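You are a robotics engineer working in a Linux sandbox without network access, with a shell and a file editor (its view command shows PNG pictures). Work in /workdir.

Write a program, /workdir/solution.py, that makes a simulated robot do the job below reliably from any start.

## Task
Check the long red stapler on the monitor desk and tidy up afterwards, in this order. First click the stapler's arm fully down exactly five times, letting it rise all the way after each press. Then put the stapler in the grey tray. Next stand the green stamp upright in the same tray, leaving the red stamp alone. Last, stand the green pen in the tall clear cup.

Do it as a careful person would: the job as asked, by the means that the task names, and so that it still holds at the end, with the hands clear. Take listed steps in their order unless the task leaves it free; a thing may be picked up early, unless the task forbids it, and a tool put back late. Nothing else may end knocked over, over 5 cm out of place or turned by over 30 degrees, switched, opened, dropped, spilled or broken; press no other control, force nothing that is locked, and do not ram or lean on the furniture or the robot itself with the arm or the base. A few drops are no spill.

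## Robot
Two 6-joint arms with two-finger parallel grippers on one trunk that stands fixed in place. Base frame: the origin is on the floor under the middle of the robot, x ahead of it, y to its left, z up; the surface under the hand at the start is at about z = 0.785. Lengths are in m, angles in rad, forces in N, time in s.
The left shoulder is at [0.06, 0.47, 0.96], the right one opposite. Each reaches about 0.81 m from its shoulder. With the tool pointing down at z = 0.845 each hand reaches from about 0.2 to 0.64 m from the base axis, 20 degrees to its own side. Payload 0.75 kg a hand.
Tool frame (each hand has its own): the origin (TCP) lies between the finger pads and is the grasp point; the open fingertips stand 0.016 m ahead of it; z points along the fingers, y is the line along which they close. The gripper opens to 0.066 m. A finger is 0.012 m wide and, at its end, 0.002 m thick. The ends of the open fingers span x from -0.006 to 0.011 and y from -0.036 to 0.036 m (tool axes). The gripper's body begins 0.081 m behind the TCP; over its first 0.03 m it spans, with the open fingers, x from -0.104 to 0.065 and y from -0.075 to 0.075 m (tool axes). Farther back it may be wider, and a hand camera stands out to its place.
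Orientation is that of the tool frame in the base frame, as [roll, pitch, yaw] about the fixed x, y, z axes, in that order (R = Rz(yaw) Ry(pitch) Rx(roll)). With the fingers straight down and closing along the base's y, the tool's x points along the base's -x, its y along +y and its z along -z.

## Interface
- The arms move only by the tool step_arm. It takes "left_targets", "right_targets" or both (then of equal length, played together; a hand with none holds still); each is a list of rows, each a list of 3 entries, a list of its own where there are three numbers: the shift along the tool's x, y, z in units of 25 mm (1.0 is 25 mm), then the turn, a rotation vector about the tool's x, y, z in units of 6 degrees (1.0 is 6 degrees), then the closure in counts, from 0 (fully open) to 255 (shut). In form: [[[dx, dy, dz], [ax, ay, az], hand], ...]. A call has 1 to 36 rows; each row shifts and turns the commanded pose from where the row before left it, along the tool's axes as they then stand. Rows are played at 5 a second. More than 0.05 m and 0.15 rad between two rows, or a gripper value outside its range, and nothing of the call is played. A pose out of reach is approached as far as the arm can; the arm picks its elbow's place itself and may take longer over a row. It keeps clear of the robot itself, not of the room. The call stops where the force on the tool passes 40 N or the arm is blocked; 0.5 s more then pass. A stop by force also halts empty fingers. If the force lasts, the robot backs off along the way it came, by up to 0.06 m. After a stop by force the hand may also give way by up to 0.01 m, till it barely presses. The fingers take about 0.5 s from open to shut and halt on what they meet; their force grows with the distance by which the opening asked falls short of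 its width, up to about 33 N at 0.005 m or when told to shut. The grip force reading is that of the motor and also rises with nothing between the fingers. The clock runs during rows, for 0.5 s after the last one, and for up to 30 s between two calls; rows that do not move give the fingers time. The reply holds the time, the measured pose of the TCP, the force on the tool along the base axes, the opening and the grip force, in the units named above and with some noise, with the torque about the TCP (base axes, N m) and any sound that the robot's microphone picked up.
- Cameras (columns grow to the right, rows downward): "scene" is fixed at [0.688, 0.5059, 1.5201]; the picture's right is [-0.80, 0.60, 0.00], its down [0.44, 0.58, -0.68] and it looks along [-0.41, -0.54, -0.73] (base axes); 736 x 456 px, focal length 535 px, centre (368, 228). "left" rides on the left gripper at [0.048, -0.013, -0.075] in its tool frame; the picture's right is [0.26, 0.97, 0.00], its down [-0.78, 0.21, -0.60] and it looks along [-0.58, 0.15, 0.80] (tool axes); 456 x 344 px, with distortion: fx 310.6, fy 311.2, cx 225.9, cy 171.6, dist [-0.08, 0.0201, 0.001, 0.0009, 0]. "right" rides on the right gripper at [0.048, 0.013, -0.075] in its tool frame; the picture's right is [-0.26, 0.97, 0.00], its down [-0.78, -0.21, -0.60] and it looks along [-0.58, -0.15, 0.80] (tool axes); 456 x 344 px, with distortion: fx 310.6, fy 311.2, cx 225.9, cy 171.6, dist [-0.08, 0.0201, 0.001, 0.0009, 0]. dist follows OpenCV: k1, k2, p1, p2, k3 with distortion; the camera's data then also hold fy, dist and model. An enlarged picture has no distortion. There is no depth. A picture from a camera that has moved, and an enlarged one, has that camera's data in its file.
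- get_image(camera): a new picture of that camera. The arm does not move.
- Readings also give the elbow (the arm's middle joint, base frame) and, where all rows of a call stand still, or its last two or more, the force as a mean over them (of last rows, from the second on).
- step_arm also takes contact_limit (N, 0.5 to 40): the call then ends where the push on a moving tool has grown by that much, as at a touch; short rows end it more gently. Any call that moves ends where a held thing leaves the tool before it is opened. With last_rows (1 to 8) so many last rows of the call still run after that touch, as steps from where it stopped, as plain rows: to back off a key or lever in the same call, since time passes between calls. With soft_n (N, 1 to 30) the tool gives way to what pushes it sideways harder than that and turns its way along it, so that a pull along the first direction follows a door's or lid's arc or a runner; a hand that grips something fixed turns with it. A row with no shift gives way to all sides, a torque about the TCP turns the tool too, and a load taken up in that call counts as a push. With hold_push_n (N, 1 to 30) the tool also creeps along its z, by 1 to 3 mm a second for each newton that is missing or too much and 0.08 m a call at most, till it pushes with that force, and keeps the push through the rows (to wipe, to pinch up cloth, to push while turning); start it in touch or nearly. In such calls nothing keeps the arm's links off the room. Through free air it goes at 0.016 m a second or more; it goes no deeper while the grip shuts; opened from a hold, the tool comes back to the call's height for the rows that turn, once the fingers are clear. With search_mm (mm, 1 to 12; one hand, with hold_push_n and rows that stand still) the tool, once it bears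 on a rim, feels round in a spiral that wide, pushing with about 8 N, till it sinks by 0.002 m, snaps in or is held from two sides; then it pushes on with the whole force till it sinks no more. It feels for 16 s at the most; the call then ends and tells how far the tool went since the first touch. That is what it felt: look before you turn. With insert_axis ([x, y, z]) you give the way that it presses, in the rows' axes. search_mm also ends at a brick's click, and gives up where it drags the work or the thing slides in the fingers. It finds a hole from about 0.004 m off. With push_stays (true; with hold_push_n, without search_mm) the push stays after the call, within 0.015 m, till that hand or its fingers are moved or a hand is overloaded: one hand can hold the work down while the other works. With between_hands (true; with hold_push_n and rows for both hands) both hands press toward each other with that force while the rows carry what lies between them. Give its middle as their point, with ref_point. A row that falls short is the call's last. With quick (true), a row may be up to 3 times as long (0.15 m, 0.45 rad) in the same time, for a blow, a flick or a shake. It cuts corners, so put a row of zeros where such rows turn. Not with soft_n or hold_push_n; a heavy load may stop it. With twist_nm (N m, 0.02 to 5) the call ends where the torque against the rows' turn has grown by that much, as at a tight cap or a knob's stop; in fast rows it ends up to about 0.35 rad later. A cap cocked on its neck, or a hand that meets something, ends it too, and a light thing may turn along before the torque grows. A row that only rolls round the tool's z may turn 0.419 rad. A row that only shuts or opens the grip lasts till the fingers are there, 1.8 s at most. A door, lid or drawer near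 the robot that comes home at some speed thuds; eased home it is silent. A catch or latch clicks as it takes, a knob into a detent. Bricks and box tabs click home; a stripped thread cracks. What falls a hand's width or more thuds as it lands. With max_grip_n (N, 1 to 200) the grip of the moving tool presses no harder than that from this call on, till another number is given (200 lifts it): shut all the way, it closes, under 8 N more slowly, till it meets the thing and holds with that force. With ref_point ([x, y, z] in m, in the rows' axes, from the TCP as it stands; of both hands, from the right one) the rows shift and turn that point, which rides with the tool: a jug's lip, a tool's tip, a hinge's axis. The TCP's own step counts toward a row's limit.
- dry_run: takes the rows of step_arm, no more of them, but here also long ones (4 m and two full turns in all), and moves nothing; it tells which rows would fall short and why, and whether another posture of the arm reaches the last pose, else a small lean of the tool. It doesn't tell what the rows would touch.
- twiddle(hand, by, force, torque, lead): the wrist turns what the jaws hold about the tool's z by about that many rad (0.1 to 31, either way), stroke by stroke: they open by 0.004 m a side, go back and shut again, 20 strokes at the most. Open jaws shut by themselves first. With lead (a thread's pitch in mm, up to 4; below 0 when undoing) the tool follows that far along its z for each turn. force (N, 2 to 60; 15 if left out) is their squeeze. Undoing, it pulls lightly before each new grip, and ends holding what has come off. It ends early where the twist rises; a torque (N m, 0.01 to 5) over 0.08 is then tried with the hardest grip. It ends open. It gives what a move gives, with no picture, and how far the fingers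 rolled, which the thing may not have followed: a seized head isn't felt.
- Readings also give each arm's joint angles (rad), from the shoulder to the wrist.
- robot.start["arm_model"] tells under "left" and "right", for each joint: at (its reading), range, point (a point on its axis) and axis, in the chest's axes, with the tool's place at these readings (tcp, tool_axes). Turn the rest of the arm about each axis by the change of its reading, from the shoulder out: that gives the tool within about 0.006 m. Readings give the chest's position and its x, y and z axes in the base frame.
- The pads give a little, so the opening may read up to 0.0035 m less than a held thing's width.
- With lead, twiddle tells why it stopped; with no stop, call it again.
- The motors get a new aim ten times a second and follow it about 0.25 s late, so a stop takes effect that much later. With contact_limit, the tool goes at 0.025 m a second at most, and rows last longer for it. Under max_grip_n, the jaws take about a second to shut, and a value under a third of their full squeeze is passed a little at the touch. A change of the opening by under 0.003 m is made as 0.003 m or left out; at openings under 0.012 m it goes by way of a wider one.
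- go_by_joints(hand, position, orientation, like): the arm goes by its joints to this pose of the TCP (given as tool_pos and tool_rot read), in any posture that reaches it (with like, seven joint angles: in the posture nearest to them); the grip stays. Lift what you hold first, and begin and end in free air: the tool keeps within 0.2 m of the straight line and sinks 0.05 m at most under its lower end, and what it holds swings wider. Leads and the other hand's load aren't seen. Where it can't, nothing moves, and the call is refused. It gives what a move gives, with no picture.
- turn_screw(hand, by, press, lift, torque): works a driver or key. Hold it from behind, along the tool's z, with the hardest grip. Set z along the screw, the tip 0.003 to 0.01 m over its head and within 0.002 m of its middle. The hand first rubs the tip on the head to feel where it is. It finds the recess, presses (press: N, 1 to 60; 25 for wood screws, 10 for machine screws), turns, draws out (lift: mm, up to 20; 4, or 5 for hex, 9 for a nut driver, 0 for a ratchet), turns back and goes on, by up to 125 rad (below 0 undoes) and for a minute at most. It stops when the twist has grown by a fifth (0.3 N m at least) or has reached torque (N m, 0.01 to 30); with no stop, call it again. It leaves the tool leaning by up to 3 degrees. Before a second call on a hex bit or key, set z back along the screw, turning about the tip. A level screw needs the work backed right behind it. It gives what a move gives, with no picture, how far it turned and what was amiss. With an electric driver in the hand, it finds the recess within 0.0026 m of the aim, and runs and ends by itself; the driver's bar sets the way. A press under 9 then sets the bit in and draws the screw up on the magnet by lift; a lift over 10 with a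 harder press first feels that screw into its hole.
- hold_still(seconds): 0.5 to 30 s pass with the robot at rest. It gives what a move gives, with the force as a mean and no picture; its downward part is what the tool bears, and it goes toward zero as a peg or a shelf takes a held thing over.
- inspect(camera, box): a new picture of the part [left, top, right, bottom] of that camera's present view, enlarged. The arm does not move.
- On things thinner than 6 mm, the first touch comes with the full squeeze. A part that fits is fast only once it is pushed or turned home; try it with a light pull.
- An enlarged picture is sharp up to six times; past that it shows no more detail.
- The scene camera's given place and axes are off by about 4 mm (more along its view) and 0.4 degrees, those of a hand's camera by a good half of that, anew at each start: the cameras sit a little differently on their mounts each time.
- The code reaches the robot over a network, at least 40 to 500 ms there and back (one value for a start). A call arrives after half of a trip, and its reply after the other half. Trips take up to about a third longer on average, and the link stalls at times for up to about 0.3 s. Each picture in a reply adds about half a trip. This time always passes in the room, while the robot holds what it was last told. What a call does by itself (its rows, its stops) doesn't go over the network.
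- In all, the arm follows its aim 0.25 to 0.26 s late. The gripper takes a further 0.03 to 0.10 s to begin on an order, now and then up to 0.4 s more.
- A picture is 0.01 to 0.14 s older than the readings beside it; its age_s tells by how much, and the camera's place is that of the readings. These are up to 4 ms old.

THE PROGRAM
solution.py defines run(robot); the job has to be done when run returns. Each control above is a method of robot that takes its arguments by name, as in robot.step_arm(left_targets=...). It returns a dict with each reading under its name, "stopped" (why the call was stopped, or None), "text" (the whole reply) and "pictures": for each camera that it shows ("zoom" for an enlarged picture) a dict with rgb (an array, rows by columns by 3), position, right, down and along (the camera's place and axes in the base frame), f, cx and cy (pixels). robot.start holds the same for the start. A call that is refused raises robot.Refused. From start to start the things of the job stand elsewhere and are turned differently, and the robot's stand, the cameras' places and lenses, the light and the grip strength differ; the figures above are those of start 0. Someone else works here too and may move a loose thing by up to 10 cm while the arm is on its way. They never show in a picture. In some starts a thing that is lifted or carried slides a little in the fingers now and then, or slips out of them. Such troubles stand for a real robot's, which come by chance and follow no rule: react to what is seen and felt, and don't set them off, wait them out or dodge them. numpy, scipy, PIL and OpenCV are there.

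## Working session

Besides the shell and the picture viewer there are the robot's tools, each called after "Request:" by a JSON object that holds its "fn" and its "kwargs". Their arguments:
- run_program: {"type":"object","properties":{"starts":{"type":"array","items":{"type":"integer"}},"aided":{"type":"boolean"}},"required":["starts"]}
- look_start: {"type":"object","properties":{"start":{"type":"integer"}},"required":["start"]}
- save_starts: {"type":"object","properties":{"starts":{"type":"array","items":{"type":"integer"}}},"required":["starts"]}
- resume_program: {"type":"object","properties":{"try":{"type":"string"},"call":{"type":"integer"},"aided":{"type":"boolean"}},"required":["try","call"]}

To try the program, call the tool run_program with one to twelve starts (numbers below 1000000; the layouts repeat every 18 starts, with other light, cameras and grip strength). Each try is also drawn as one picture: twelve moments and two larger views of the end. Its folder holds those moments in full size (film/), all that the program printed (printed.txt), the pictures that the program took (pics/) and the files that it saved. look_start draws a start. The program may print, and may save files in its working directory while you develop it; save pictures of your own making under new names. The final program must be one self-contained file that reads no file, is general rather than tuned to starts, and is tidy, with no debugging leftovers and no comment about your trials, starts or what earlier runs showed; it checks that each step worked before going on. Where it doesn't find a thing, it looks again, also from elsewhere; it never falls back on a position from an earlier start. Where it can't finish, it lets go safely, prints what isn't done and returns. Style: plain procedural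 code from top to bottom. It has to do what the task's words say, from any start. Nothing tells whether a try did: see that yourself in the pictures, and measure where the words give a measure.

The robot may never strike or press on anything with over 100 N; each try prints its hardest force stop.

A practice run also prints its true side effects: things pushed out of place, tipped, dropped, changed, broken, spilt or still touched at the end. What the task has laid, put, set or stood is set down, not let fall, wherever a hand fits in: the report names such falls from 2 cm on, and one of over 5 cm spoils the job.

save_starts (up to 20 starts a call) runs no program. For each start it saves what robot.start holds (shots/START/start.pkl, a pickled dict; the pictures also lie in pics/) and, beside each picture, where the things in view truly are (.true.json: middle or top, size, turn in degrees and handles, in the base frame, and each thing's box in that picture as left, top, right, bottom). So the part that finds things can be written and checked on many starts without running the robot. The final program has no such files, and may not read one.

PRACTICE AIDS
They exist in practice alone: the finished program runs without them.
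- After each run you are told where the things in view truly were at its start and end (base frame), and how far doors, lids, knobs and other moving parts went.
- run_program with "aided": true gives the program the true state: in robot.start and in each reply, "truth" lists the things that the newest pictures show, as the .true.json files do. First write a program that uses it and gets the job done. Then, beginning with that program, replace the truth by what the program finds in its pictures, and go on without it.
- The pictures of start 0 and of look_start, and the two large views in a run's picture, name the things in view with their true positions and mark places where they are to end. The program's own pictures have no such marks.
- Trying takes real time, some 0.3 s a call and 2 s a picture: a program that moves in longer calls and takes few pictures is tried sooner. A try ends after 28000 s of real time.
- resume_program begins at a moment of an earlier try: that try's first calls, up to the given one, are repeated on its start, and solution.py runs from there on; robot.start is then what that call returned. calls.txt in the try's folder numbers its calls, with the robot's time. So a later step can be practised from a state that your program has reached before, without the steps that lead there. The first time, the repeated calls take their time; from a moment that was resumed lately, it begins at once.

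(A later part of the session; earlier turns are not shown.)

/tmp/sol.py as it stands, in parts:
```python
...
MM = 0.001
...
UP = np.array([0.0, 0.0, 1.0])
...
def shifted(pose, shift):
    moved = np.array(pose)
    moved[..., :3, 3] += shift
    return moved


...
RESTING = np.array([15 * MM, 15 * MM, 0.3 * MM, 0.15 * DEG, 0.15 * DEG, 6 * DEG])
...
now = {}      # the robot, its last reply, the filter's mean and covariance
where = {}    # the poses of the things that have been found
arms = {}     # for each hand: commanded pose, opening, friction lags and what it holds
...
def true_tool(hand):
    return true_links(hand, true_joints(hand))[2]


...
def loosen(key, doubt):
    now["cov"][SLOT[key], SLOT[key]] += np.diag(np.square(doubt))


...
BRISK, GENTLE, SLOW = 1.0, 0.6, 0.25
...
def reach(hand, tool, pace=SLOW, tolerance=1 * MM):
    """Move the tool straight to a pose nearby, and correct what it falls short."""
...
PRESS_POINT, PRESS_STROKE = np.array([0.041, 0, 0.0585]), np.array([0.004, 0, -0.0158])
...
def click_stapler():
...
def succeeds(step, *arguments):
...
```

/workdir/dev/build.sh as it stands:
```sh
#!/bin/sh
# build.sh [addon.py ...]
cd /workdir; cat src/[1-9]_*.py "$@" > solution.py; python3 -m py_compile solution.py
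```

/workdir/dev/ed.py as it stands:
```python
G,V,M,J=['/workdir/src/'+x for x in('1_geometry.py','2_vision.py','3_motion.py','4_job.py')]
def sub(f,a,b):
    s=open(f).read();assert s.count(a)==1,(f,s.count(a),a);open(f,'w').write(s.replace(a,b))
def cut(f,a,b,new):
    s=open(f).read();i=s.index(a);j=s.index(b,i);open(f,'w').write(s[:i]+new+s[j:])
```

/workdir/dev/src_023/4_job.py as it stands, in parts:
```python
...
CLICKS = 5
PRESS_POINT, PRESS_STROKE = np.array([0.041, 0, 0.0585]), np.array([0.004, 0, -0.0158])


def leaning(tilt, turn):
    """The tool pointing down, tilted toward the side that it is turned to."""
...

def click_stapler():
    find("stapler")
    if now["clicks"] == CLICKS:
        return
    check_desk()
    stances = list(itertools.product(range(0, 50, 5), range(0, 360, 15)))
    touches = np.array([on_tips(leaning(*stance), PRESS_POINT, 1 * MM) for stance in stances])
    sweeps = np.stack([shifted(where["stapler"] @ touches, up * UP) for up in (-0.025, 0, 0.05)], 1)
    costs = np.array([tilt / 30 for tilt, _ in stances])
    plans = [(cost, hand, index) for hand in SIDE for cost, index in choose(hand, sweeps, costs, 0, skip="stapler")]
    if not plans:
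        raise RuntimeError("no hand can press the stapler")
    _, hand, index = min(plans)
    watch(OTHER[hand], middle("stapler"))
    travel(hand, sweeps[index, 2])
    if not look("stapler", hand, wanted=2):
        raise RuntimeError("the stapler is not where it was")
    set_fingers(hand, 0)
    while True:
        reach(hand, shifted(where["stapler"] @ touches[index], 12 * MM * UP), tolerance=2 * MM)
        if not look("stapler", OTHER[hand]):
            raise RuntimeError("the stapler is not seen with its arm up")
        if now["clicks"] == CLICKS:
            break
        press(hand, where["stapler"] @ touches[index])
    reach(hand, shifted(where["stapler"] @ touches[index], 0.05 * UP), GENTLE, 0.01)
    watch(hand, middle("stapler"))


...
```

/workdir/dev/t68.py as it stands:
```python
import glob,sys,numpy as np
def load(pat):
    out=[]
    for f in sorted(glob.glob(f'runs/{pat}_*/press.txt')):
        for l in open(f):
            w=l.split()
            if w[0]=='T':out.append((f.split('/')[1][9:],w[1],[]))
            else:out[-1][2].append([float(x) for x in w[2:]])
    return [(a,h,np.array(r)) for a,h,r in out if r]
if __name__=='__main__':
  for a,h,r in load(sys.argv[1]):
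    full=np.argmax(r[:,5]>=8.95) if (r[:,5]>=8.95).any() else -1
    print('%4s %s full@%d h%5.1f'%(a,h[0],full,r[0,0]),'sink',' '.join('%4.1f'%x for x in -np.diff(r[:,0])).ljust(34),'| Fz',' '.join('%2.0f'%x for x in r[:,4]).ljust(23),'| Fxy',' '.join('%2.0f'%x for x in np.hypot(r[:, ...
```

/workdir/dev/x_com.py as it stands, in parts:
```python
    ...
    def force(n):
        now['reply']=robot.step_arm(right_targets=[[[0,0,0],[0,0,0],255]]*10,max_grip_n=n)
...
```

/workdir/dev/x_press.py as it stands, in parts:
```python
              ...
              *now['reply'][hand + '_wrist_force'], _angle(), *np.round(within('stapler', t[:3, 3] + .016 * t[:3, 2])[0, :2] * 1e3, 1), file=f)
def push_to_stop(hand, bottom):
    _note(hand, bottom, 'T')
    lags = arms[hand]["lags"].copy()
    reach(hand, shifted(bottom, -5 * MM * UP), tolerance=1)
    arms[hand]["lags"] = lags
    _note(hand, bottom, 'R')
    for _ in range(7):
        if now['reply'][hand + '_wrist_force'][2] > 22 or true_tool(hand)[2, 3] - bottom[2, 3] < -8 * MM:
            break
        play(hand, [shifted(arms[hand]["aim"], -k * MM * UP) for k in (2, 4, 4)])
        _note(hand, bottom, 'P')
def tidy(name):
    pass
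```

```bash
cd /workdir && python3 - <<'EOF'
import sys; sys.path.insert(0,'dev')
from ed import *
cut(J,'def push_to_stop(hand, bottom):','def click_stapler():','''def push_to_stop(hand, bottom):
    """Push down till the fingers sink no farther, and give how high over this pose that is.

    The joints' friction can hold the fingers through one push, so one is enough only under a firm force.
    """
    lags = arms[hand]["lags"].copy()
    sinking = succeeds(reach, hand, shifted(bottom, -5 * MM * UP), SLOW, 1)
    arms[hand]["lags"] = lags
    heights = [np.inf, true_tool(hand)[2, 3] - bottom[2, 3]]
    while sinking and heights[-1] > -PRESS_DOUBT:
        pushed = succeeds(play, hand, [shifted(arms[hand]["aim"], -k * MM * UP) for k in (2, 4, 4)])
        heights.append(true_tool(hand)[2, 3] - bottom[2, 3])
        firm = now["reply"][hand + "_wrist_force"][2] > FIRM_PUSH
        sinking = pushed and heights[-2 if firm else -3] - heights[-1] > 1.2 * MM
    return min(heights)


def press(hand, touch):
    """Press the stapler's arm down to its stop and count the click."""
    reach(hand, touch, tolerance=1)
    if abs(push_to_stop(hand, shifted(touch, where["stapler"][:3, :3] @ PRESS_STROKE))) >= PRESS_DOUBT:
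        raise RuntimeError("the stapler's arm was not felt on its stop")
    now["clicks"] += 1
    loosen("stapler", RESTING / 6)


''')
sub(J,'''np.array([0.004, 0, -0.0158])
''','''np.array([0.004, 0, -0.0158])
PRESS_DOUBT = 6 * MM
FIRM_PUSH = 14    # N, well over what the stapler's spring and the joints' friction read together
''')
EOF
cat > dev/x_press2.py <<'EOF'

# ---- experiment: true arm angle through each press
def _note(hand, tag):
    t = true_tool(hand)
    a = next((t['now'] for t in now['reply'].get('truth', []) if t['name'] == 'stapler arm'), np.nan)
    with open('press.txt', 'a') as f:
        print(tag, hand, '%.2f 0' % ((t[2, 3] - now['bottom'][2, 3]) * 1e3), *now['reply'][hand + '_wrist_force'], a, 0, 0, file=f)
_play, _push = play, push_to_stop
def play(hand, aims):
    try:
        _play(hand, aims)
    finally:
        if now.get('bottom') is not None:
            _note(hand, 'P')
def push_to_stop(hand, bottom):
    now['bottom'] = bottom
    _note(hand, 'T')
    try:
        return _push(hand, bottom)
    finally:
        now['bottom'] = None
def tidy(name):
    pass
EOF
cat > dev/t69.py <<'EOF'
import sys,glob,numpy as np
sys.path.insert(0,'dev')
from t68 import load
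import collections
D=collections.defaultdict(list)
for a,h,r in load(sys.argv[1]):D[a].append((h,r))
for a,P in D.items():
    out=[]
    for h,r in P:
        full=np.argmax(r[:,5]>=8.95) if (r[:,5]>=8.95).any() else len(r)
        out.append('%s %.1fdeg n%d spare%d h%4.1f %2.0fN'%(h[0],r[-1,5],len(r)-1,len(r)-1-full,r[:,0].min(),r[-1,4]))
    T=[float(l.split()[7]) for l in open(glob.glob(f'runs/{sys.argv[1]}_start{a}/press.txt')[0]) if l[0]=='T']
    print('%4s'%a,' | '.join(out),'| at touch max %.1f'%np.nanmax(T))
EOF
dev/build.sh dev/x_press2.py
```

```text
(no output)
```

Request:
{"fn": "run_program", "kwargs": {"starts": [138,120,84,66,73,103,72,86,124,76,107,111], "aided": true}}

```text
start 138: the program ran to its end; ended at 146 s after 115 calls; force stops 0; side effects: none; picture: runs/037_start138/film.png
truly, at the start (base frame, m): stapler arm middle [0.461, 0.073, 0.826], turned to -0.0 degrees (shut 0.0, open 9.0); stapler middle [0.462, 0.072, 0.801], turned 132.0 degrees; scrap tray top [0.36, -0.207, 0.788], turned 108.0 degrees; passed stamp middle [0.56, -0.02, 0.82], turned -90.0 degrees; pen middle [0.305, 0.148, 0.79], turned 166.0 degrees; tall sample cup middle [0.352, 0.085, 0.828], turned 9.0 degrees; scrap tray middle [0.36, -0.207, 0.796], turned 108.0 degrees; reject stamp middle [0.53, 0.25, 0.82], turned -90.0 degrees; computer power button middle [0.627, 0.185, 0.914], slid to -0.0 (shut 0.0, open 0.004); power adapter middle [0.665, -0.095, 0.801], turned -98.0 degrees; tied cable bundle middle [0.676, 0.066, 0.799], turned -78.0 degrees
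truly, at the end (base frame, m): stapler arm middle [0.439, 0.152, 0.826], turned to -0.0 degrees (shut 0.0, open 9.0); stapler middle [0.44, 0.151, 0.801], turned 128.0 degrees; scrap tray top [0.36, -0.207, 0.788], turned 108.0 degrees; passed stamp middle [0.56, -0.02, 0.82], turned -90.0 degrees; pen middle [0.305, 0.148, 0.79], turned 166.0 degrees; tall sample cup middle [0.352, 0.085, 0.828], turned 9.0 degrees; scrap tray middle [0.36, -0.207, 0.796], turned 108.0 degrees; reject stamp middle [0.53, 0.25, 0.82], turned -90.0 degrees; computer power button middle [0.627, 0.185, 0.914], slid to -0.0 (shut 0.0, open 0.004)
truly, parts that move: stapler arm turns from 0 (shut) to 9 (open) degrees: -0 at the start, -0 to 9 on the way, -0 at the end; computer power button slides from 0 (shut) to 4 (open) mm: -0 at the start, -0 to -0 on the way, -0 at the end
Trouble: the stapler is not seen with its arm up.
All done.

start 120: the program ran to its end; ended at 126 s after 94 calls; force stops 0; side effects: none; picture: runs/037_start120/film.png
truly, at the start (base frame, m): stapler arm middle [0.461, 0.073, 0.826], turned to -0.0 degrees (shut 0.0, open 9.0); stapler middle [0.462, 0.072, 0.801], turned 132.0 degrees; scrap tray top [0.36, -0.207, 0.788], turned 108.0 degrees; passed stamp middle [0.56, -0.02, 0.82], turned -90.0 degrees; pen middle [0.305, 0.148, 0.79], turned 165.0 degrees; tall sample cup middle [0.352, 0.085, 0.828], turned 9.0 degrees; scrap tray middle [0.36, -0.207, 0.796], turned 108.0 degrees; computer power button middle [0.627, 0.185, 0.914], slid to -0.0 (shut 0.0, open 0.004); reject stamp middle [0.53, 0.25, 0.82], turned -90.0 degrees
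truly, at the end (base frame, m): stapler arm middle [0.46, 0.074, 0.826], turned to -0.0 degrees (shut 0.0, open 9.0); stapler middle [0.461, 0.073, 0.801], turned 133.0 degrees; scrap tray top [0.36, -0.207, 0.788], turned 108.0 degrees; passed stamp middle [0.56, -0.02, 0.82], turned -90.0 degrees; pen middle [0.305, 0.148, 0.79], turned 165.0 degrees; tall sample cup middle [0.352, 0.085, 0.828], turned 9.0 degrees; scrap tray middle [0.36, -0.207, 0.796], turned 108.0 degrees; reject stamp middle [0.53, 0.25, 0.82], turned -90.0 degrees; computer power button middle [0.627, 0.185, 0.914], slid to -0.0 (shut 0.0, open 0.004)
truly, parts that move: stapler arm turns from 0 (shut) to 9 (open) degrees: -0 at the start, -0 to 9 on the way, -0 at the end; computer power button slides from 0 (shut) to 4 (open) mm: -0 at the start, -0 to -0 on the way, -0 at the end
All done.

start 84: the program ran to its end; ended at 155 s after 98 calls; force stops 0; side effects: none; picture: runs/037_start84/film.png
truly, at the start (base frame, m): stapler arm middle [0.461, 0.073, 0.826], turned to -0.0 degrees (shut 0.0, open 9.0); stapler middle [0.462, 0.072, 0.801], turned 132.0 degrees; scrap tray top [0.36, -0.207, 0.788], turned 108.0 degrees; passed stamp middle [0.56, -0.02, 0.82], turned -90.0 degrees; pen middle [0.305, 0.148, 0.79], turned 166.0 degrees; tall sample cup middle [0.352, 0.085, 0.828], turned 9.0 degrees; scrap tray middle [0.36, -0.207, 0.796], turned 108.0 degrees; computer power button middle [0.627, 0.185, 0.914], slid to -0.0 (shut 0.0, open 0.004); reject stamp middle [0.53, 0.25, 0.82], turned -90.0 degrees; power adapter middle [0.665, -0.095, 0.801], turned -98.0 degrees
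truly, at the end (base frame, m): stapler arm middle [0.461, 0.073, 0.826], turned to -0.0 degrees (shut 0.0, open 9.0); stapler middle [0.462, 0.072, 0.801], turned 133.0 degrees; scrap tray top [0.36, -0.207, 0.788], turned 108.0 degrees; passed stamp middle [0.56, -0.02, 0.82], turned -90.0 degrees; pen middle [0.305, 0.148, 0.79], turned 166.0 degrees; tall sample cup middle [0.352, 0.085, 0.828], turned 9.0 degrees; scrap tray middle [0.36, -0.207, 0.796], turned 108.0 degrees; reject stamp middle [0.53, 0.25, 0.82], turned -90.0 degrees; computer power button middle [0.627, 0.185, 0.914], slid to -0.0 (shut 0.0, open 0.004)
truly, parts that move: stapler arm turns from 0 (shut) to 9 (open) degrees: -0 at the start, -0 to 9 on the way, -0 at the end; computer power button slides from 0 (shut) to 4 (open) mm: -0 at the start, -0 to -0 on the way, -0 at the end
All done.

start 66: the program ran to its end; ended at 136 s after 90 calls; force stops 0; side effects: none; picture: runs/037_start66/film.png
truly, at the start (base frame, m): stapler arm middle [0.461, 0.073, 0.826], turned to -0.0 degrees (shut 0.0, open 9.0); stapler middle [0.462, 0.072, 0.801], turned 132.0 degrees; scrap tray top [0.36, -0.207, 0.788], turned 108.0 degrees; passed stamp middle [0.56, -0.02, 0.82], turned -90.0 degrees; pen middle [0.305, 0.148, 0.79], turned 165.0 degrees; tall sample cup middle [0.352, 0.085, 0.828], turned 9.0 degrees; scrap tray middle [0.36, -0.207, 0.796], turned 108.0 degrees; computer power button middle [0.627, 0.185, 0.914], slid to -0.0 (shut 0.0, open 0.004); reject stamp middle [0.53, 0.25, 0.82], turned -90.0 degrees; power adapter middle [0.665, -0.095, 0.801], turned -98.0 degrees
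truly, at the end (base frame, m): stapler arm middle [0.46, 0.074, 0.826], turned to -0.0 degrees (shut 0.0, open 9.0); stapler middle [0.461, 0.073, 0.801], turned 133.0 degrees; scrap tray top [0.36, -0.207, 0.788], turned 108.0 degrees; passed stamp middle [0.56, -0.02, 0.82], turned -90.0 degrees; pen middle [0.305, 0.148, 0.79], turned 165.0 degrees; tall sample cup middle [0.352, 0.085, 0.828], turned 9.0 degrees; scrap tray middle [0.36, -0.207, 0.796], turned 108.0 degrees; reject stamp middle [0.53, 0.25, 0.82], turned -90.0 degrees; computer power button middle [0.627, 0.185, 0.914], slid to -0.0 (shut 0.0, open 0.004)
truly, parts that move: stapler arm turns from 0 (shut) to 9 (open) degrees: -0 at the start, -0 to 9 on the way, -0 at the end; computer power button slides from 0 (shut) to 4 (open) mm: -0 at the start, -0 to -0 on the way, -0 at the end
All done.

start 73: the program ran to its end; ended at 118 s after 81 calls; force stops 0; side effects: none; picture: runs/037_start73/film.png
truly, at the start (base frame, m): stapler arm middle [0.474, 0.143, 0.826], turned to -0.0 degrees (shut 0.0, open 9.0); stapler middle [0.474, 0.144, 0.801], turned -107.0 degrees; scrap tray top [0.359, -0.178, 0.788], turned -41.0 degrees; passed stamp middle [0.56, 0.03, 0.82], turned -90.0 degrees; pen middle [0.308, 0.183, 0.79], turned -131.0 degrees; tall sample cup middle [0.419, 0.267, 0.828], turned 56.0 degrees; scrap tray middle [0.359, -0.178, 0.796], turned -41.0 degrees; reject stamp middle [0.53, 0.3, 0.82], turned -90.0 degrees; computer power button middle [0.627, 0.235, 0.914], slid to -0.0 (shut 0.0, open 0.004)
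truly, at the end (base frame, m): stapler arm middle [0.477, 0.14, 0.826], turned to -0.0 degrees (shut 0.0, open 9.0); stapler middle [0.477, 0.141, 0.801], turned -108.0 degrees; scrap tray top [0.359, -0.178, 0.788], turned -41.0 degrees; passed stamp middle [0.56, 0.03, 0.82], turned -90.0 degrees; pen middle [0.308, 0.183, 0.79], turned -131.0 degrees; tall sample cup middle [0.419, 0.267, 0.828], turned 56.0 degrees; scrap tray middle [0.359, -0.178, 0.796], turned -41.0 degrees; reject stamp middle [0.53, 0.3, 0.82], turned -90.0 degrees; computer power button middle [0.627, 0.235, 0.914], slid to -0.0 (shut 0.0, open 0.004)
truly, parts that move: stapler arm turns from 0 (shut) to 9 (open) degrees: -0 at the start, -0 to 9 on the way, -0 at the end; computer power button slides from 0 (shut) to 4 (open) mm: -0 at the start, -0 to -0 on the way, -0 at the end; die plug knob slides from 0 (shut) to 35 (open) mm: 0 at the start, 0 to 0 on the way, 0 at the end; melt flow tester start button slides from 0 (shut) to 4 (open) mm: -0 at the start, -0 to -0 on the way, -0 at the end
All done.

start 103: the program ran to its end; ended at 151 s after 114 calls; force stops 0; side effects: none; picture: runs/037_start103/film.png
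truly, at the start (base frame, m): stapler arm middle [0.492, 0.096, 0.826], turned to -0.0 degrees (shut 0.0, open 9.0); stapler middle [0.493, 0.096, 0.801], turned -169.0 degrees; scrap tray top [0.357, -0.247, 0.788], turned -105.0 degrees; passed stamp middle [0.56, -0.02, 0.82], turned -90.0 degrees; pen middle [0.304, 0.117, 0.79], turned 164.0 degrees; tall sample cup middle [0.46, 0.236, 0.828], turned -139.0 degrees; scrap tray middle [0.357, -0.247, 0.796], turned -105.0 degrees; reject stamp middle [0.53, 0.25, 0.82], turned -90.0 degrees; computer power button middle [0.627, 0.185, 0.914], slid to -0.0 (shut 0.0, open 0.004)
truly, at the end (base frame, m): stapler arm middle [0.45, 0.024, 0.826], turned to -0.0 degrees (shut 0.0, open 9.0); stapler middle [0.451, 0.024, 0.801], turned -157.0 degrees; scrap tray top [0.357, -0.247, 0.788], turned -105.0 degrees; passed stamp middle [0.56, -0.02, 0.82], turned -90.0 degrees; pen middle [0.304, 0.117, 0.79], turned 164.0 degrees; tall sample cup middle [0.46, 0.236, 0.828], turned -139.0 degrees; scrap tray middle [0.357, -0.247, 0.796], turned -105.0 degrees; reject stamp middle [0.53, 0.25, 0.82], turned -90.0 degrees; computer power button middle [0.627, 0.185, 0.914], slid to -0.0 (shut 0.0, open 0.004)
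truly, parts that move: stapler arm turns from 0 (shut) to 9 (open) degrees: -0 at the start, -0 to 9 on the way, -0 at the end; computer power button slides from 0 (shut) to 4 (open) mm: -0 at the start, -0 to -0 on the way, -0 at the end; die plug knob slides from 0 (shut) to 35 (open) mm: 0 at the start, 0 to 0 on the way, 0 at the end
Trouble: the stapler's arm was not felt on its stop.
All done.

start 72: the program ran to its end; ended at 155 s after 93 calls; force stops 0; side effects: none; picture: runs/037_start72/film.png
truly, at the start (base frame, m): stapler arm middle [0.43, 0.045, 0.826], turned to -0.0 degrees (shut 0.0, open 9.0); stapler middle [0.431, 0.045, 0.801], turned -166.0 degrees; scrap tray top [0.316, -0.136, 0.788], turned 102.0 degrees; passed stamp middle [0.56, 0.03, 0.82], turned -90.0 degrees; pen middle [0.431, 0.227, 0.79], turned -89.0 degrees; tall sample cup middle [0.383, 0.149, 0.828], turned -108.0 degrees; scrap tray middle [0.316, -0.136, 0.796], turned 102.0 degrees; computer power button middle [0.627, 0.235, 0.914], slid to -0.0 (shut 0.0, open 0.004); reject stamp middle [0.53, 0.3, 0.82], turned -90.0 degrees; tied cable bundle middle [0.676, 0.116, 0.799], turned -78.0 degrees
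truly, at the end (base frame, m): stapler arm middle [0.431, 0.044, 0.826], turned to -0.0 degrees (shut 0.0, open 9.0); stapler middle [0.432, 0.044, 0.801], turned -166.0 degrees; scrap tray top [0.316, -0.136, 0.788], turned 102.0 degrees; passed stamp middle [0.56, 0.03, 0.82], turned -90.0 degrees; pen middle [0.431, 0.227, 0.79], turned -89.0 degrees; tall sample cup middle [0.383, 0.149, 0.828], turned -108.0 degrees; scrap tray middle [0.316, -0.136, 0.796], turned 102.0 degrees; reject stamp middle [0.53, 0.3, 0.82], turned -90.0 degrees; computer power button middle [0.627, 0.235, 0.914], slid to -0.0 (shut 0.0, open 0.004)
truly, parts that move: stapler arm turns from 0 (shut) to 9 (open) degrees: -0 at the start, -0 to 9 on the way, -0 at the end; computer power button slides from 0 (shut) to 4 (open) mm: -0 at the start, -0 to -0 on the way, -0 at the end; die plug knob slides from 0 (shut) to 35 (open) mm: 0 at the start, 0 to 0 on the way, 0 at the end; melt flow tester start button slides from 0 (shut) to 4 (open) mm: -0 at the start, -0 to -0 on the way, -0 at the end
All done.

start 86: the program ran to its end; ended at 121 s after 83 calls; force stops 0; side effects: none; picture: runs/037_start86/film.png
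truly, at the start (base frame, m): stapler arm middle [0.488, -0.045, 0.826], turned to -0.0 degrees (shut 0.0, open 9.0); stapler middle [0.487, -0.045, 0.801], turned -5.0 degrees; scrap tray top [0.428, -0.201, 0.788], turned 165.0 degrees; passed stamp middle [0.61, 0.03, 0.82], turned -90.0 degrees; pen middle [0.326, 0.099, 0.79], turned -89.0 degrees; tall sample cup middle [0.489, 0.235, 0.828], turned 0.0 degrees; scrap tray middle [0.428, -0.201, 0.796], turned 165.0 degrees; reject stamp middle [0.58, 0.3, 0.82], turned -90.0 degrees
truly, at the end (base frame, m): stapler arm middle [0.49, -0.043, 0.826], turned to -0.0 degrees (shut 0.0, open 9.0); stapler middle [0.489, -0.043, 0.801], turned -5.0 degrees; scrap tray top [0.428, -0.201, 0.788], turned 165.0 degrees; passed stamp middle [0.61, 0.03, 0.82], turned -90.0 degrees; pen middle [0.326, 0.099, 0.79], turned -89.0 degrees; tall sample cup middle [0.489, 0.235, 0.828], turned 0.0 degrees; die plug knob middle [0.563, -0.494, 1.052], slid to 0.0 (shut 0.0, open 0.035); scrap tray middle [0.428, -0.201, 0.796], turned 165.0 degrees
truly, parts that move: stapler arm turns from 0 (shut) to 9 (open) degrees: -0 at the start, -0 to 9 on the way, -0 at the end; die plug knob slides from 0 (shut) to 35 (open) mm: 0 at the start, 0 to 0 on the way, 0 at the end; computer power button slides from 0 (shut) to 4 (open) mm: -0 at the start, -0 to -0 on the way, -0 at the end; melt flow tester start button slides from 0 (shut) to 4 (open) mm: -0 at the start, -0 to -0 on the way, -0 at the end
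All done.

start 124: the program ran to its end; ended at 129 s after 87 calls; force stops 0; side effects: none; picture: runs/037_start124/film.png
truly, at the start (base frame, m): stapler arm middle [0.471, 0.011, 0.826], turned to -0.0 degrees (shut 0.0, open 9.0); stapler middle [0.471, 0.01, 0.801], turned 106.0 degrees; scrap tray top [0.406, -0.214, 0.788], turned -144.0 degrees; passed stamp middle [0.61, 0.03, 0.82], turned -90.0 degrees; pen middle [0.43, 0.172, 0.79], turned -70.0 degrees; tall sample cup middle [0.527, 0.286, 0.828], turned 169.0 degrees; scrap tray middle [0.406, -0.214, 0.796], turned -144.0 degrees; reject stamp middle [0.58, 0.3, 0.82], turned -90.0 degrees; computer power button middle [0.677, 0.235, 0.914], slid to -0.0 (shut 0.0, open 0.004)
truly, at the end (base frame, m): stapler arm middle [0.473, 0.014, 0.826], turned to -0.0 degrees (shut 0.0, open 9.0); stapler middle [0.474, 0.012, 0.801], turned 107.0 degrees; scrap tray top [0.406, -0.214, 0.788], turned -144.0 degrees; passed stamp middle [0.61, 0.03, 0.82], turned -90.0 degrees; pen middle [0.43, 0.172, 0.79], turned -70.0 degrees; tall sample cup middle [0.527, 0.286, 0.828], turned 169.0 degrees; scrap tray middle [0.406, -0.214, 0.796], turned -144.0 degrees; die plug knob middle [0.563, -0.494, 1.052], slid to 0.0 (shut 0.0, open 0.035)
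truly, parts that move: stapler arm turns from 0 (shut) to 9 (open) degrees: -0 at the start, -0 to 9 on the way, -0 at the end; computer power button slides from 0 (shut) to 4 (open) mm: -0 at the start, -0 to -0 on the way, -0 at the end; die plug knob slides from 0 (shut) to 35 (open) mm: 0 at the start, 0 to 0 on the way, 0 at the end; melt flow tester start button slides from 0 (shut) to 4 (open) mm: -0 at the start, -0 to -0 on the way, -0 at the end
All done.

start 76: the program ran to its end; ended at 122 s after 85 calls; force stops 0; side effects: none; picture: runs/037_start76/film.png
truly, at the start (base frame, m): stapler arm middle [0.4, 0.002, 0.826], turned to -0.0 degrees (shut 0.0, open 9.0); stapler middle [0.4, 0.003, 0.801], turned -100.0 degrees; scrap tray top [0.369, -0.236, 0.788], turned 64.0 degrees; passed stamp middle [0.56, -0.02, 0.82], turned -90.0 degrees; pen middle [0.376, 0.213, 0.79], turned 136.0 degrees; tall sample cup middle [0.474, 0.042, 0.828], turned 76.0 degrees; scrap tray middle [0.369, -0.236, 0.796], turned 64.0 degrees; reject stamp middle [0.53, 0.25, 0.82], turned -90.0 degrees; computer power button middle [0.627, 0.185, 0.914], slid to -0.0 (shut 0.0, open 0.004)
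truly, at the end (base frame, m): stapler arm middle [0.402, 0.0, 0.826], turned to -0.0 degrees (shut 0.0, open 9.0); stapler middle [0.402, 0.001, 0.801], turned -100.0 degrees; scrap tray top [0.369, -0.236, 0.788], turned 64.0 degrees; passed stamp middle [0.56, -0.02, 0.82], turned -90.0 degrees; pen middle [0.376, 0.213, 0.79], turned 136.0 degrees; tall sample cup middle [0.474, 0.042, 0.828], turned 76.0 degrees; scrap tray middle [0.369, -0.236, 0.796], turned 64.0 degrees; reject stamp middle [0.53, 0.25, 0.82], turned -90.0 degrees
truly, parts that move: stapler arm turns from 0 (shut) to 9 (open) degrees: -0 at the start, -0 to 9 on the way, -0 at the end; computer power button slides from 0 (shut) to 4 (open) mm: -0 at the start, -0 to -0 on the way, -0 at the end
All done.

start 107: the program ran to its end; ended at 144 s after 88 calls; force stops 0; side effects: none; picture: runs/037_start107/film.png
truly, at the start (base frame, m): stapler arm middle [0.453, 0.013, 0.826], turned to -0.0 degrees (shut 0.0, open 9.0); stapler middle [0.454, 0.012, 0.801], turned 141.0 degrees; scrap tray top [0.416, -0.195, 0.788], turned 47.0 degrees; passed stamp middle [0.56, -0.02, 0.82], turned -90.0 degrees; pen middle [0.289, 0.035, 0.79], turned 80.0 degrees; tall sample cup middle [0.41, 0.122, 0.828], turned -59.0 degrees; scrap tray middle [0.416, -0.195, 0.796], turned 47.0 degrees; computer power button middle [0.627, 0.185, 0.914], slid to -0.0 (shut 0.0, open 0.004); reject stamp middle [0.53, 0.25, 0.82], turned -90.0 degrees; power adapter middle [0.665, -0.095, 0.801], turned -98.0 degrees
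truly, at the end (base frame, m): stapler arm middle [0.456, 0.017, 0.826], turned to -0.0 degrees (shut 0.0, open 9.0); stapler middle [0.457, 0.016, 0.801], turned 144.0 degrees; scrap tray top [0.416, -0.195, 0.788], turned 47.0 degrees; passed stamp middle [0.56, -0.02, 0.82], turned -90.0 degrees; pen middle [0.289, 0.035, 0.79], turned 80.0 degrees; tall sample cup middle [0.41, 0.122, 0.828], turned -59.0 degrees; scrap tray middle [0.416, -0.195, 0.796], turned 47.0 degrees; reject stamp middle [0.53, 0.25, 0.82], turned -90.0 degrees; computer power button middle [0.627, 0.185, 0.914], slid to -0.0 (shut 0.0, open 0.004)
truly, parts that move: stapler arm turns from 0 (shut) to 9 (open) degrees: -0 at the start, -0 to 9 on the way, -0 at the end; computer power button slides from 0 (shut) to 4 (open) mm: -0 at the start, -0 to -0 on the way, -0 at the end; die plug knob slides from 0 (shut) to 35 (open) mm: 0 at the start, 0 to 0 on the way, 0 at the end
All done.

start 111: the program ran to its end; ended at 116 s after 80 calls; force stops 0; side effects: none; picture: runs/037_start111/film.png
truly, at the start (base frame, m): stapler arm middle [0.275, -0.014, 0.826], turned to -0.0 degrees (shut 0.0, open 9.0); stapler middle [0.274, -0.014, 0.801], turned 16.0 degrees; scrap tray top [0.409, -0.203, 0.788], turned 164.0 degrees; passed stamp middle [0.51, -0.02, 0.82], turned -90.0 degrees; pen middle [0.278, 0.172, 0.79], turned -6.0 degrees; tall sample cup middle [0.395, 0.068, 0.828], turned 114.0 degrees; scrap tray middle [0.409, -0.203, 0.796], turned 164.0 degrees; computer power button middle [0.577, 0.185, 0.914], slid to -0.0 (shut 0.0, open 0.004); reject stamp middle [0.48, 0.25, 0.82], turned -90.0 degrees; tied cable bundle middle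 [0.626, 0.066, 0.799], turned -78.0 degrees
truly, at the end (base frame, m): stapler arm middle [0.276, -0.011, 0.826], turned to -0.0 degrees (shut 0.0, open 9.0); stapler middle [0.275, -0.011, 0.801], turned 15.0 degrees; scrap tray top [0.409, -0.203, 0.788], turned 164.0 degrees; passed stamp middle [0.51, -0.02, 0.82], turned -90.0 degrees; pen middle [0.278, 0.172, 0.79], turned -6.0 degrees; tall sample cup middle [0.395, 0.068, 0.828], turned 114.0 degrees; scrap tray middle [0.409, -0.203, 0.796], turned 164.0 degrees; reject stamp middle [0.48, 0.25, 0.82], turned -90.0 degrees
truly, parts that move: stapler arm turns from 0 (shut) to 9 (open) degrees: -0 at the start, -0 to 9 on the way, -0 at the end; computer power button slides from 0 (shut) to 4 (open) mm: -0 at the start, -0 to -0 on the way, -0 at the end
All done.
```

```bash
cd /workdir && dev/build.sh; python3 dev/t69.py 037
```

```text
 103 l -0.0deg n1 spare-1 h-8.0  6N | l 9.0deg n2 spare2 h 1.6 16N | l 9.0deg n2 spare2 h 1.8 16N | l 9.0deg n2 spare2 h 1.7 12N | l 9.0deg n2 spare2 h 1.4 14N | l 9.0deg n2 spare2 h 1.7 15N | at touch max 1.7
 107 r 9.0deg n2 spare2 h 2.4 16N | r 9.0deg n2 spare2 h 2.3 15N | r 9.0deg n3 spare2 h 1.8 14N | r 9.0deg n2 spare2 h 2.3 16N | r 9.0deg n2 spare2 h 2.3 16N | at touch max 1.7
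 111 r 9.0deg n1 spare1 h 0.9 20N | r 9.0deg n1 spare1 h 1.2 22N | r 9.0deg n1 spare1 h 1.5 20N | r 9.0deg n1 spare1 h 1.5 24N | r 9.0deg n1 spare1 h 1.5 22N | at touch max 2.0
 120 l 9.0deg n3 spare2 h-1.4 10N | l 9.0deg n2 spare2 h-0.9 12N | l 9.0deg n4 spare2 h-1.4 14N | l 9.0deg n3 spare2 h-1.4 12N | l 9.0deg n3 spare2 h-1.4 13N | at touch max 0.1
 124 r 9.0deg n2 spare2 h-0.2 16N | r 9.0deg n3 spare1 h-0.4 15N | r 9.0deg n2 spare1 h-0.4 15N | r 9.0deg n2 spare1 h-0.3 15N | r 9.0deg n1 spare1 h-0.2 15N | at touch max 0.1
 138 l 9.0deg n2 spare1 h-1.1 14N | l 9.0deg n2 spare2 h-0.9 15N | l 9.0deg n2 spare1 h-0.9 15N | l 9.0deg n3 spare1 h-1.3 15N | l 9.0deg n2 spare1 h-1.0 10N | at touch max -0.0
  66 l 9.0deg n4 spare2 h-1.7 14N | l 9.0deg n2 spare2 h-0.9 12N | l 9.0deg n2 spare2 h-0.8 11N | l 9.0deg n3 spare2 h-1.2 12N | l 9.0deg n3 spare2 h-1.4 12N | at touch max -0.0
  72 l 9.0deg n3 spare1 h-2.8 16N | l 9.0deg n2 spare2 h-2.7 14N | l 9.0deg n2 spare1 h-2.7 16N | l 9.0deg n3 spare2 h-2.7 15N | l 9.0deg n2 spare1 h-2.8 15N | at touch max -0.0
  73 l 9.0deg n1 spare1 h 1.5 18N | l 9.0deg n1 spare1 h 1.5 19N | l 9.0deg n1 spare1 h 2.0 21N | l 9.0deg n1 spare1 h 1.7 18N | l 9.0deg n1 spare1 h 2.0 21N | at touch max 1.8
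  76 l 9.0deg n1 spare1 h-1.3 16N | l 9.0deg n1 spare1 h-1.2 16N | l 9.0deg n1 spare0 h-1.4 15N | l 9.0deg n1 spare0 h-1.3 15N | l 9.0deg n2 spare2 h-1.1 18N | at touch max -0.0
  84 l 9.0deg n3 spare1 h-1.8 10N | l 9.0deg n3 spare2 h-1.8 15N | l 9.0deg n4 spare2 h-2.2 12N | l 9.0deg n3 spare1 h-1.7 15N | l 9.0deg n2 spare1 h-1.7 10N | at touch max -0.0
  86 r 9.0deg n1 spare0 h 0.0 15N | r 9.0deg n1 spare1 h-0.2 14N | r 9.0deg n1 spare1 h 0.1 17N | r 9.0deg n1 spare1 h-0.3 17N | r 9.0deg n1 spare0 h 0.2 16N | at touch max 0.3
```

```bash
cd /workdir && dev/build.sh && awk 'length > 120' solution.py; grep -n -i "truth\|logger\|pickle\|open(" solution.py; wc -l solution.py; python3 -m pyflakes solution.py 2>&1 | head; ls runs | tail -5
```

```text
1464 solution.py
python3.13: No module named pyflakes
037_start72
037_start73
037_start76
037_start84
037_start86
```

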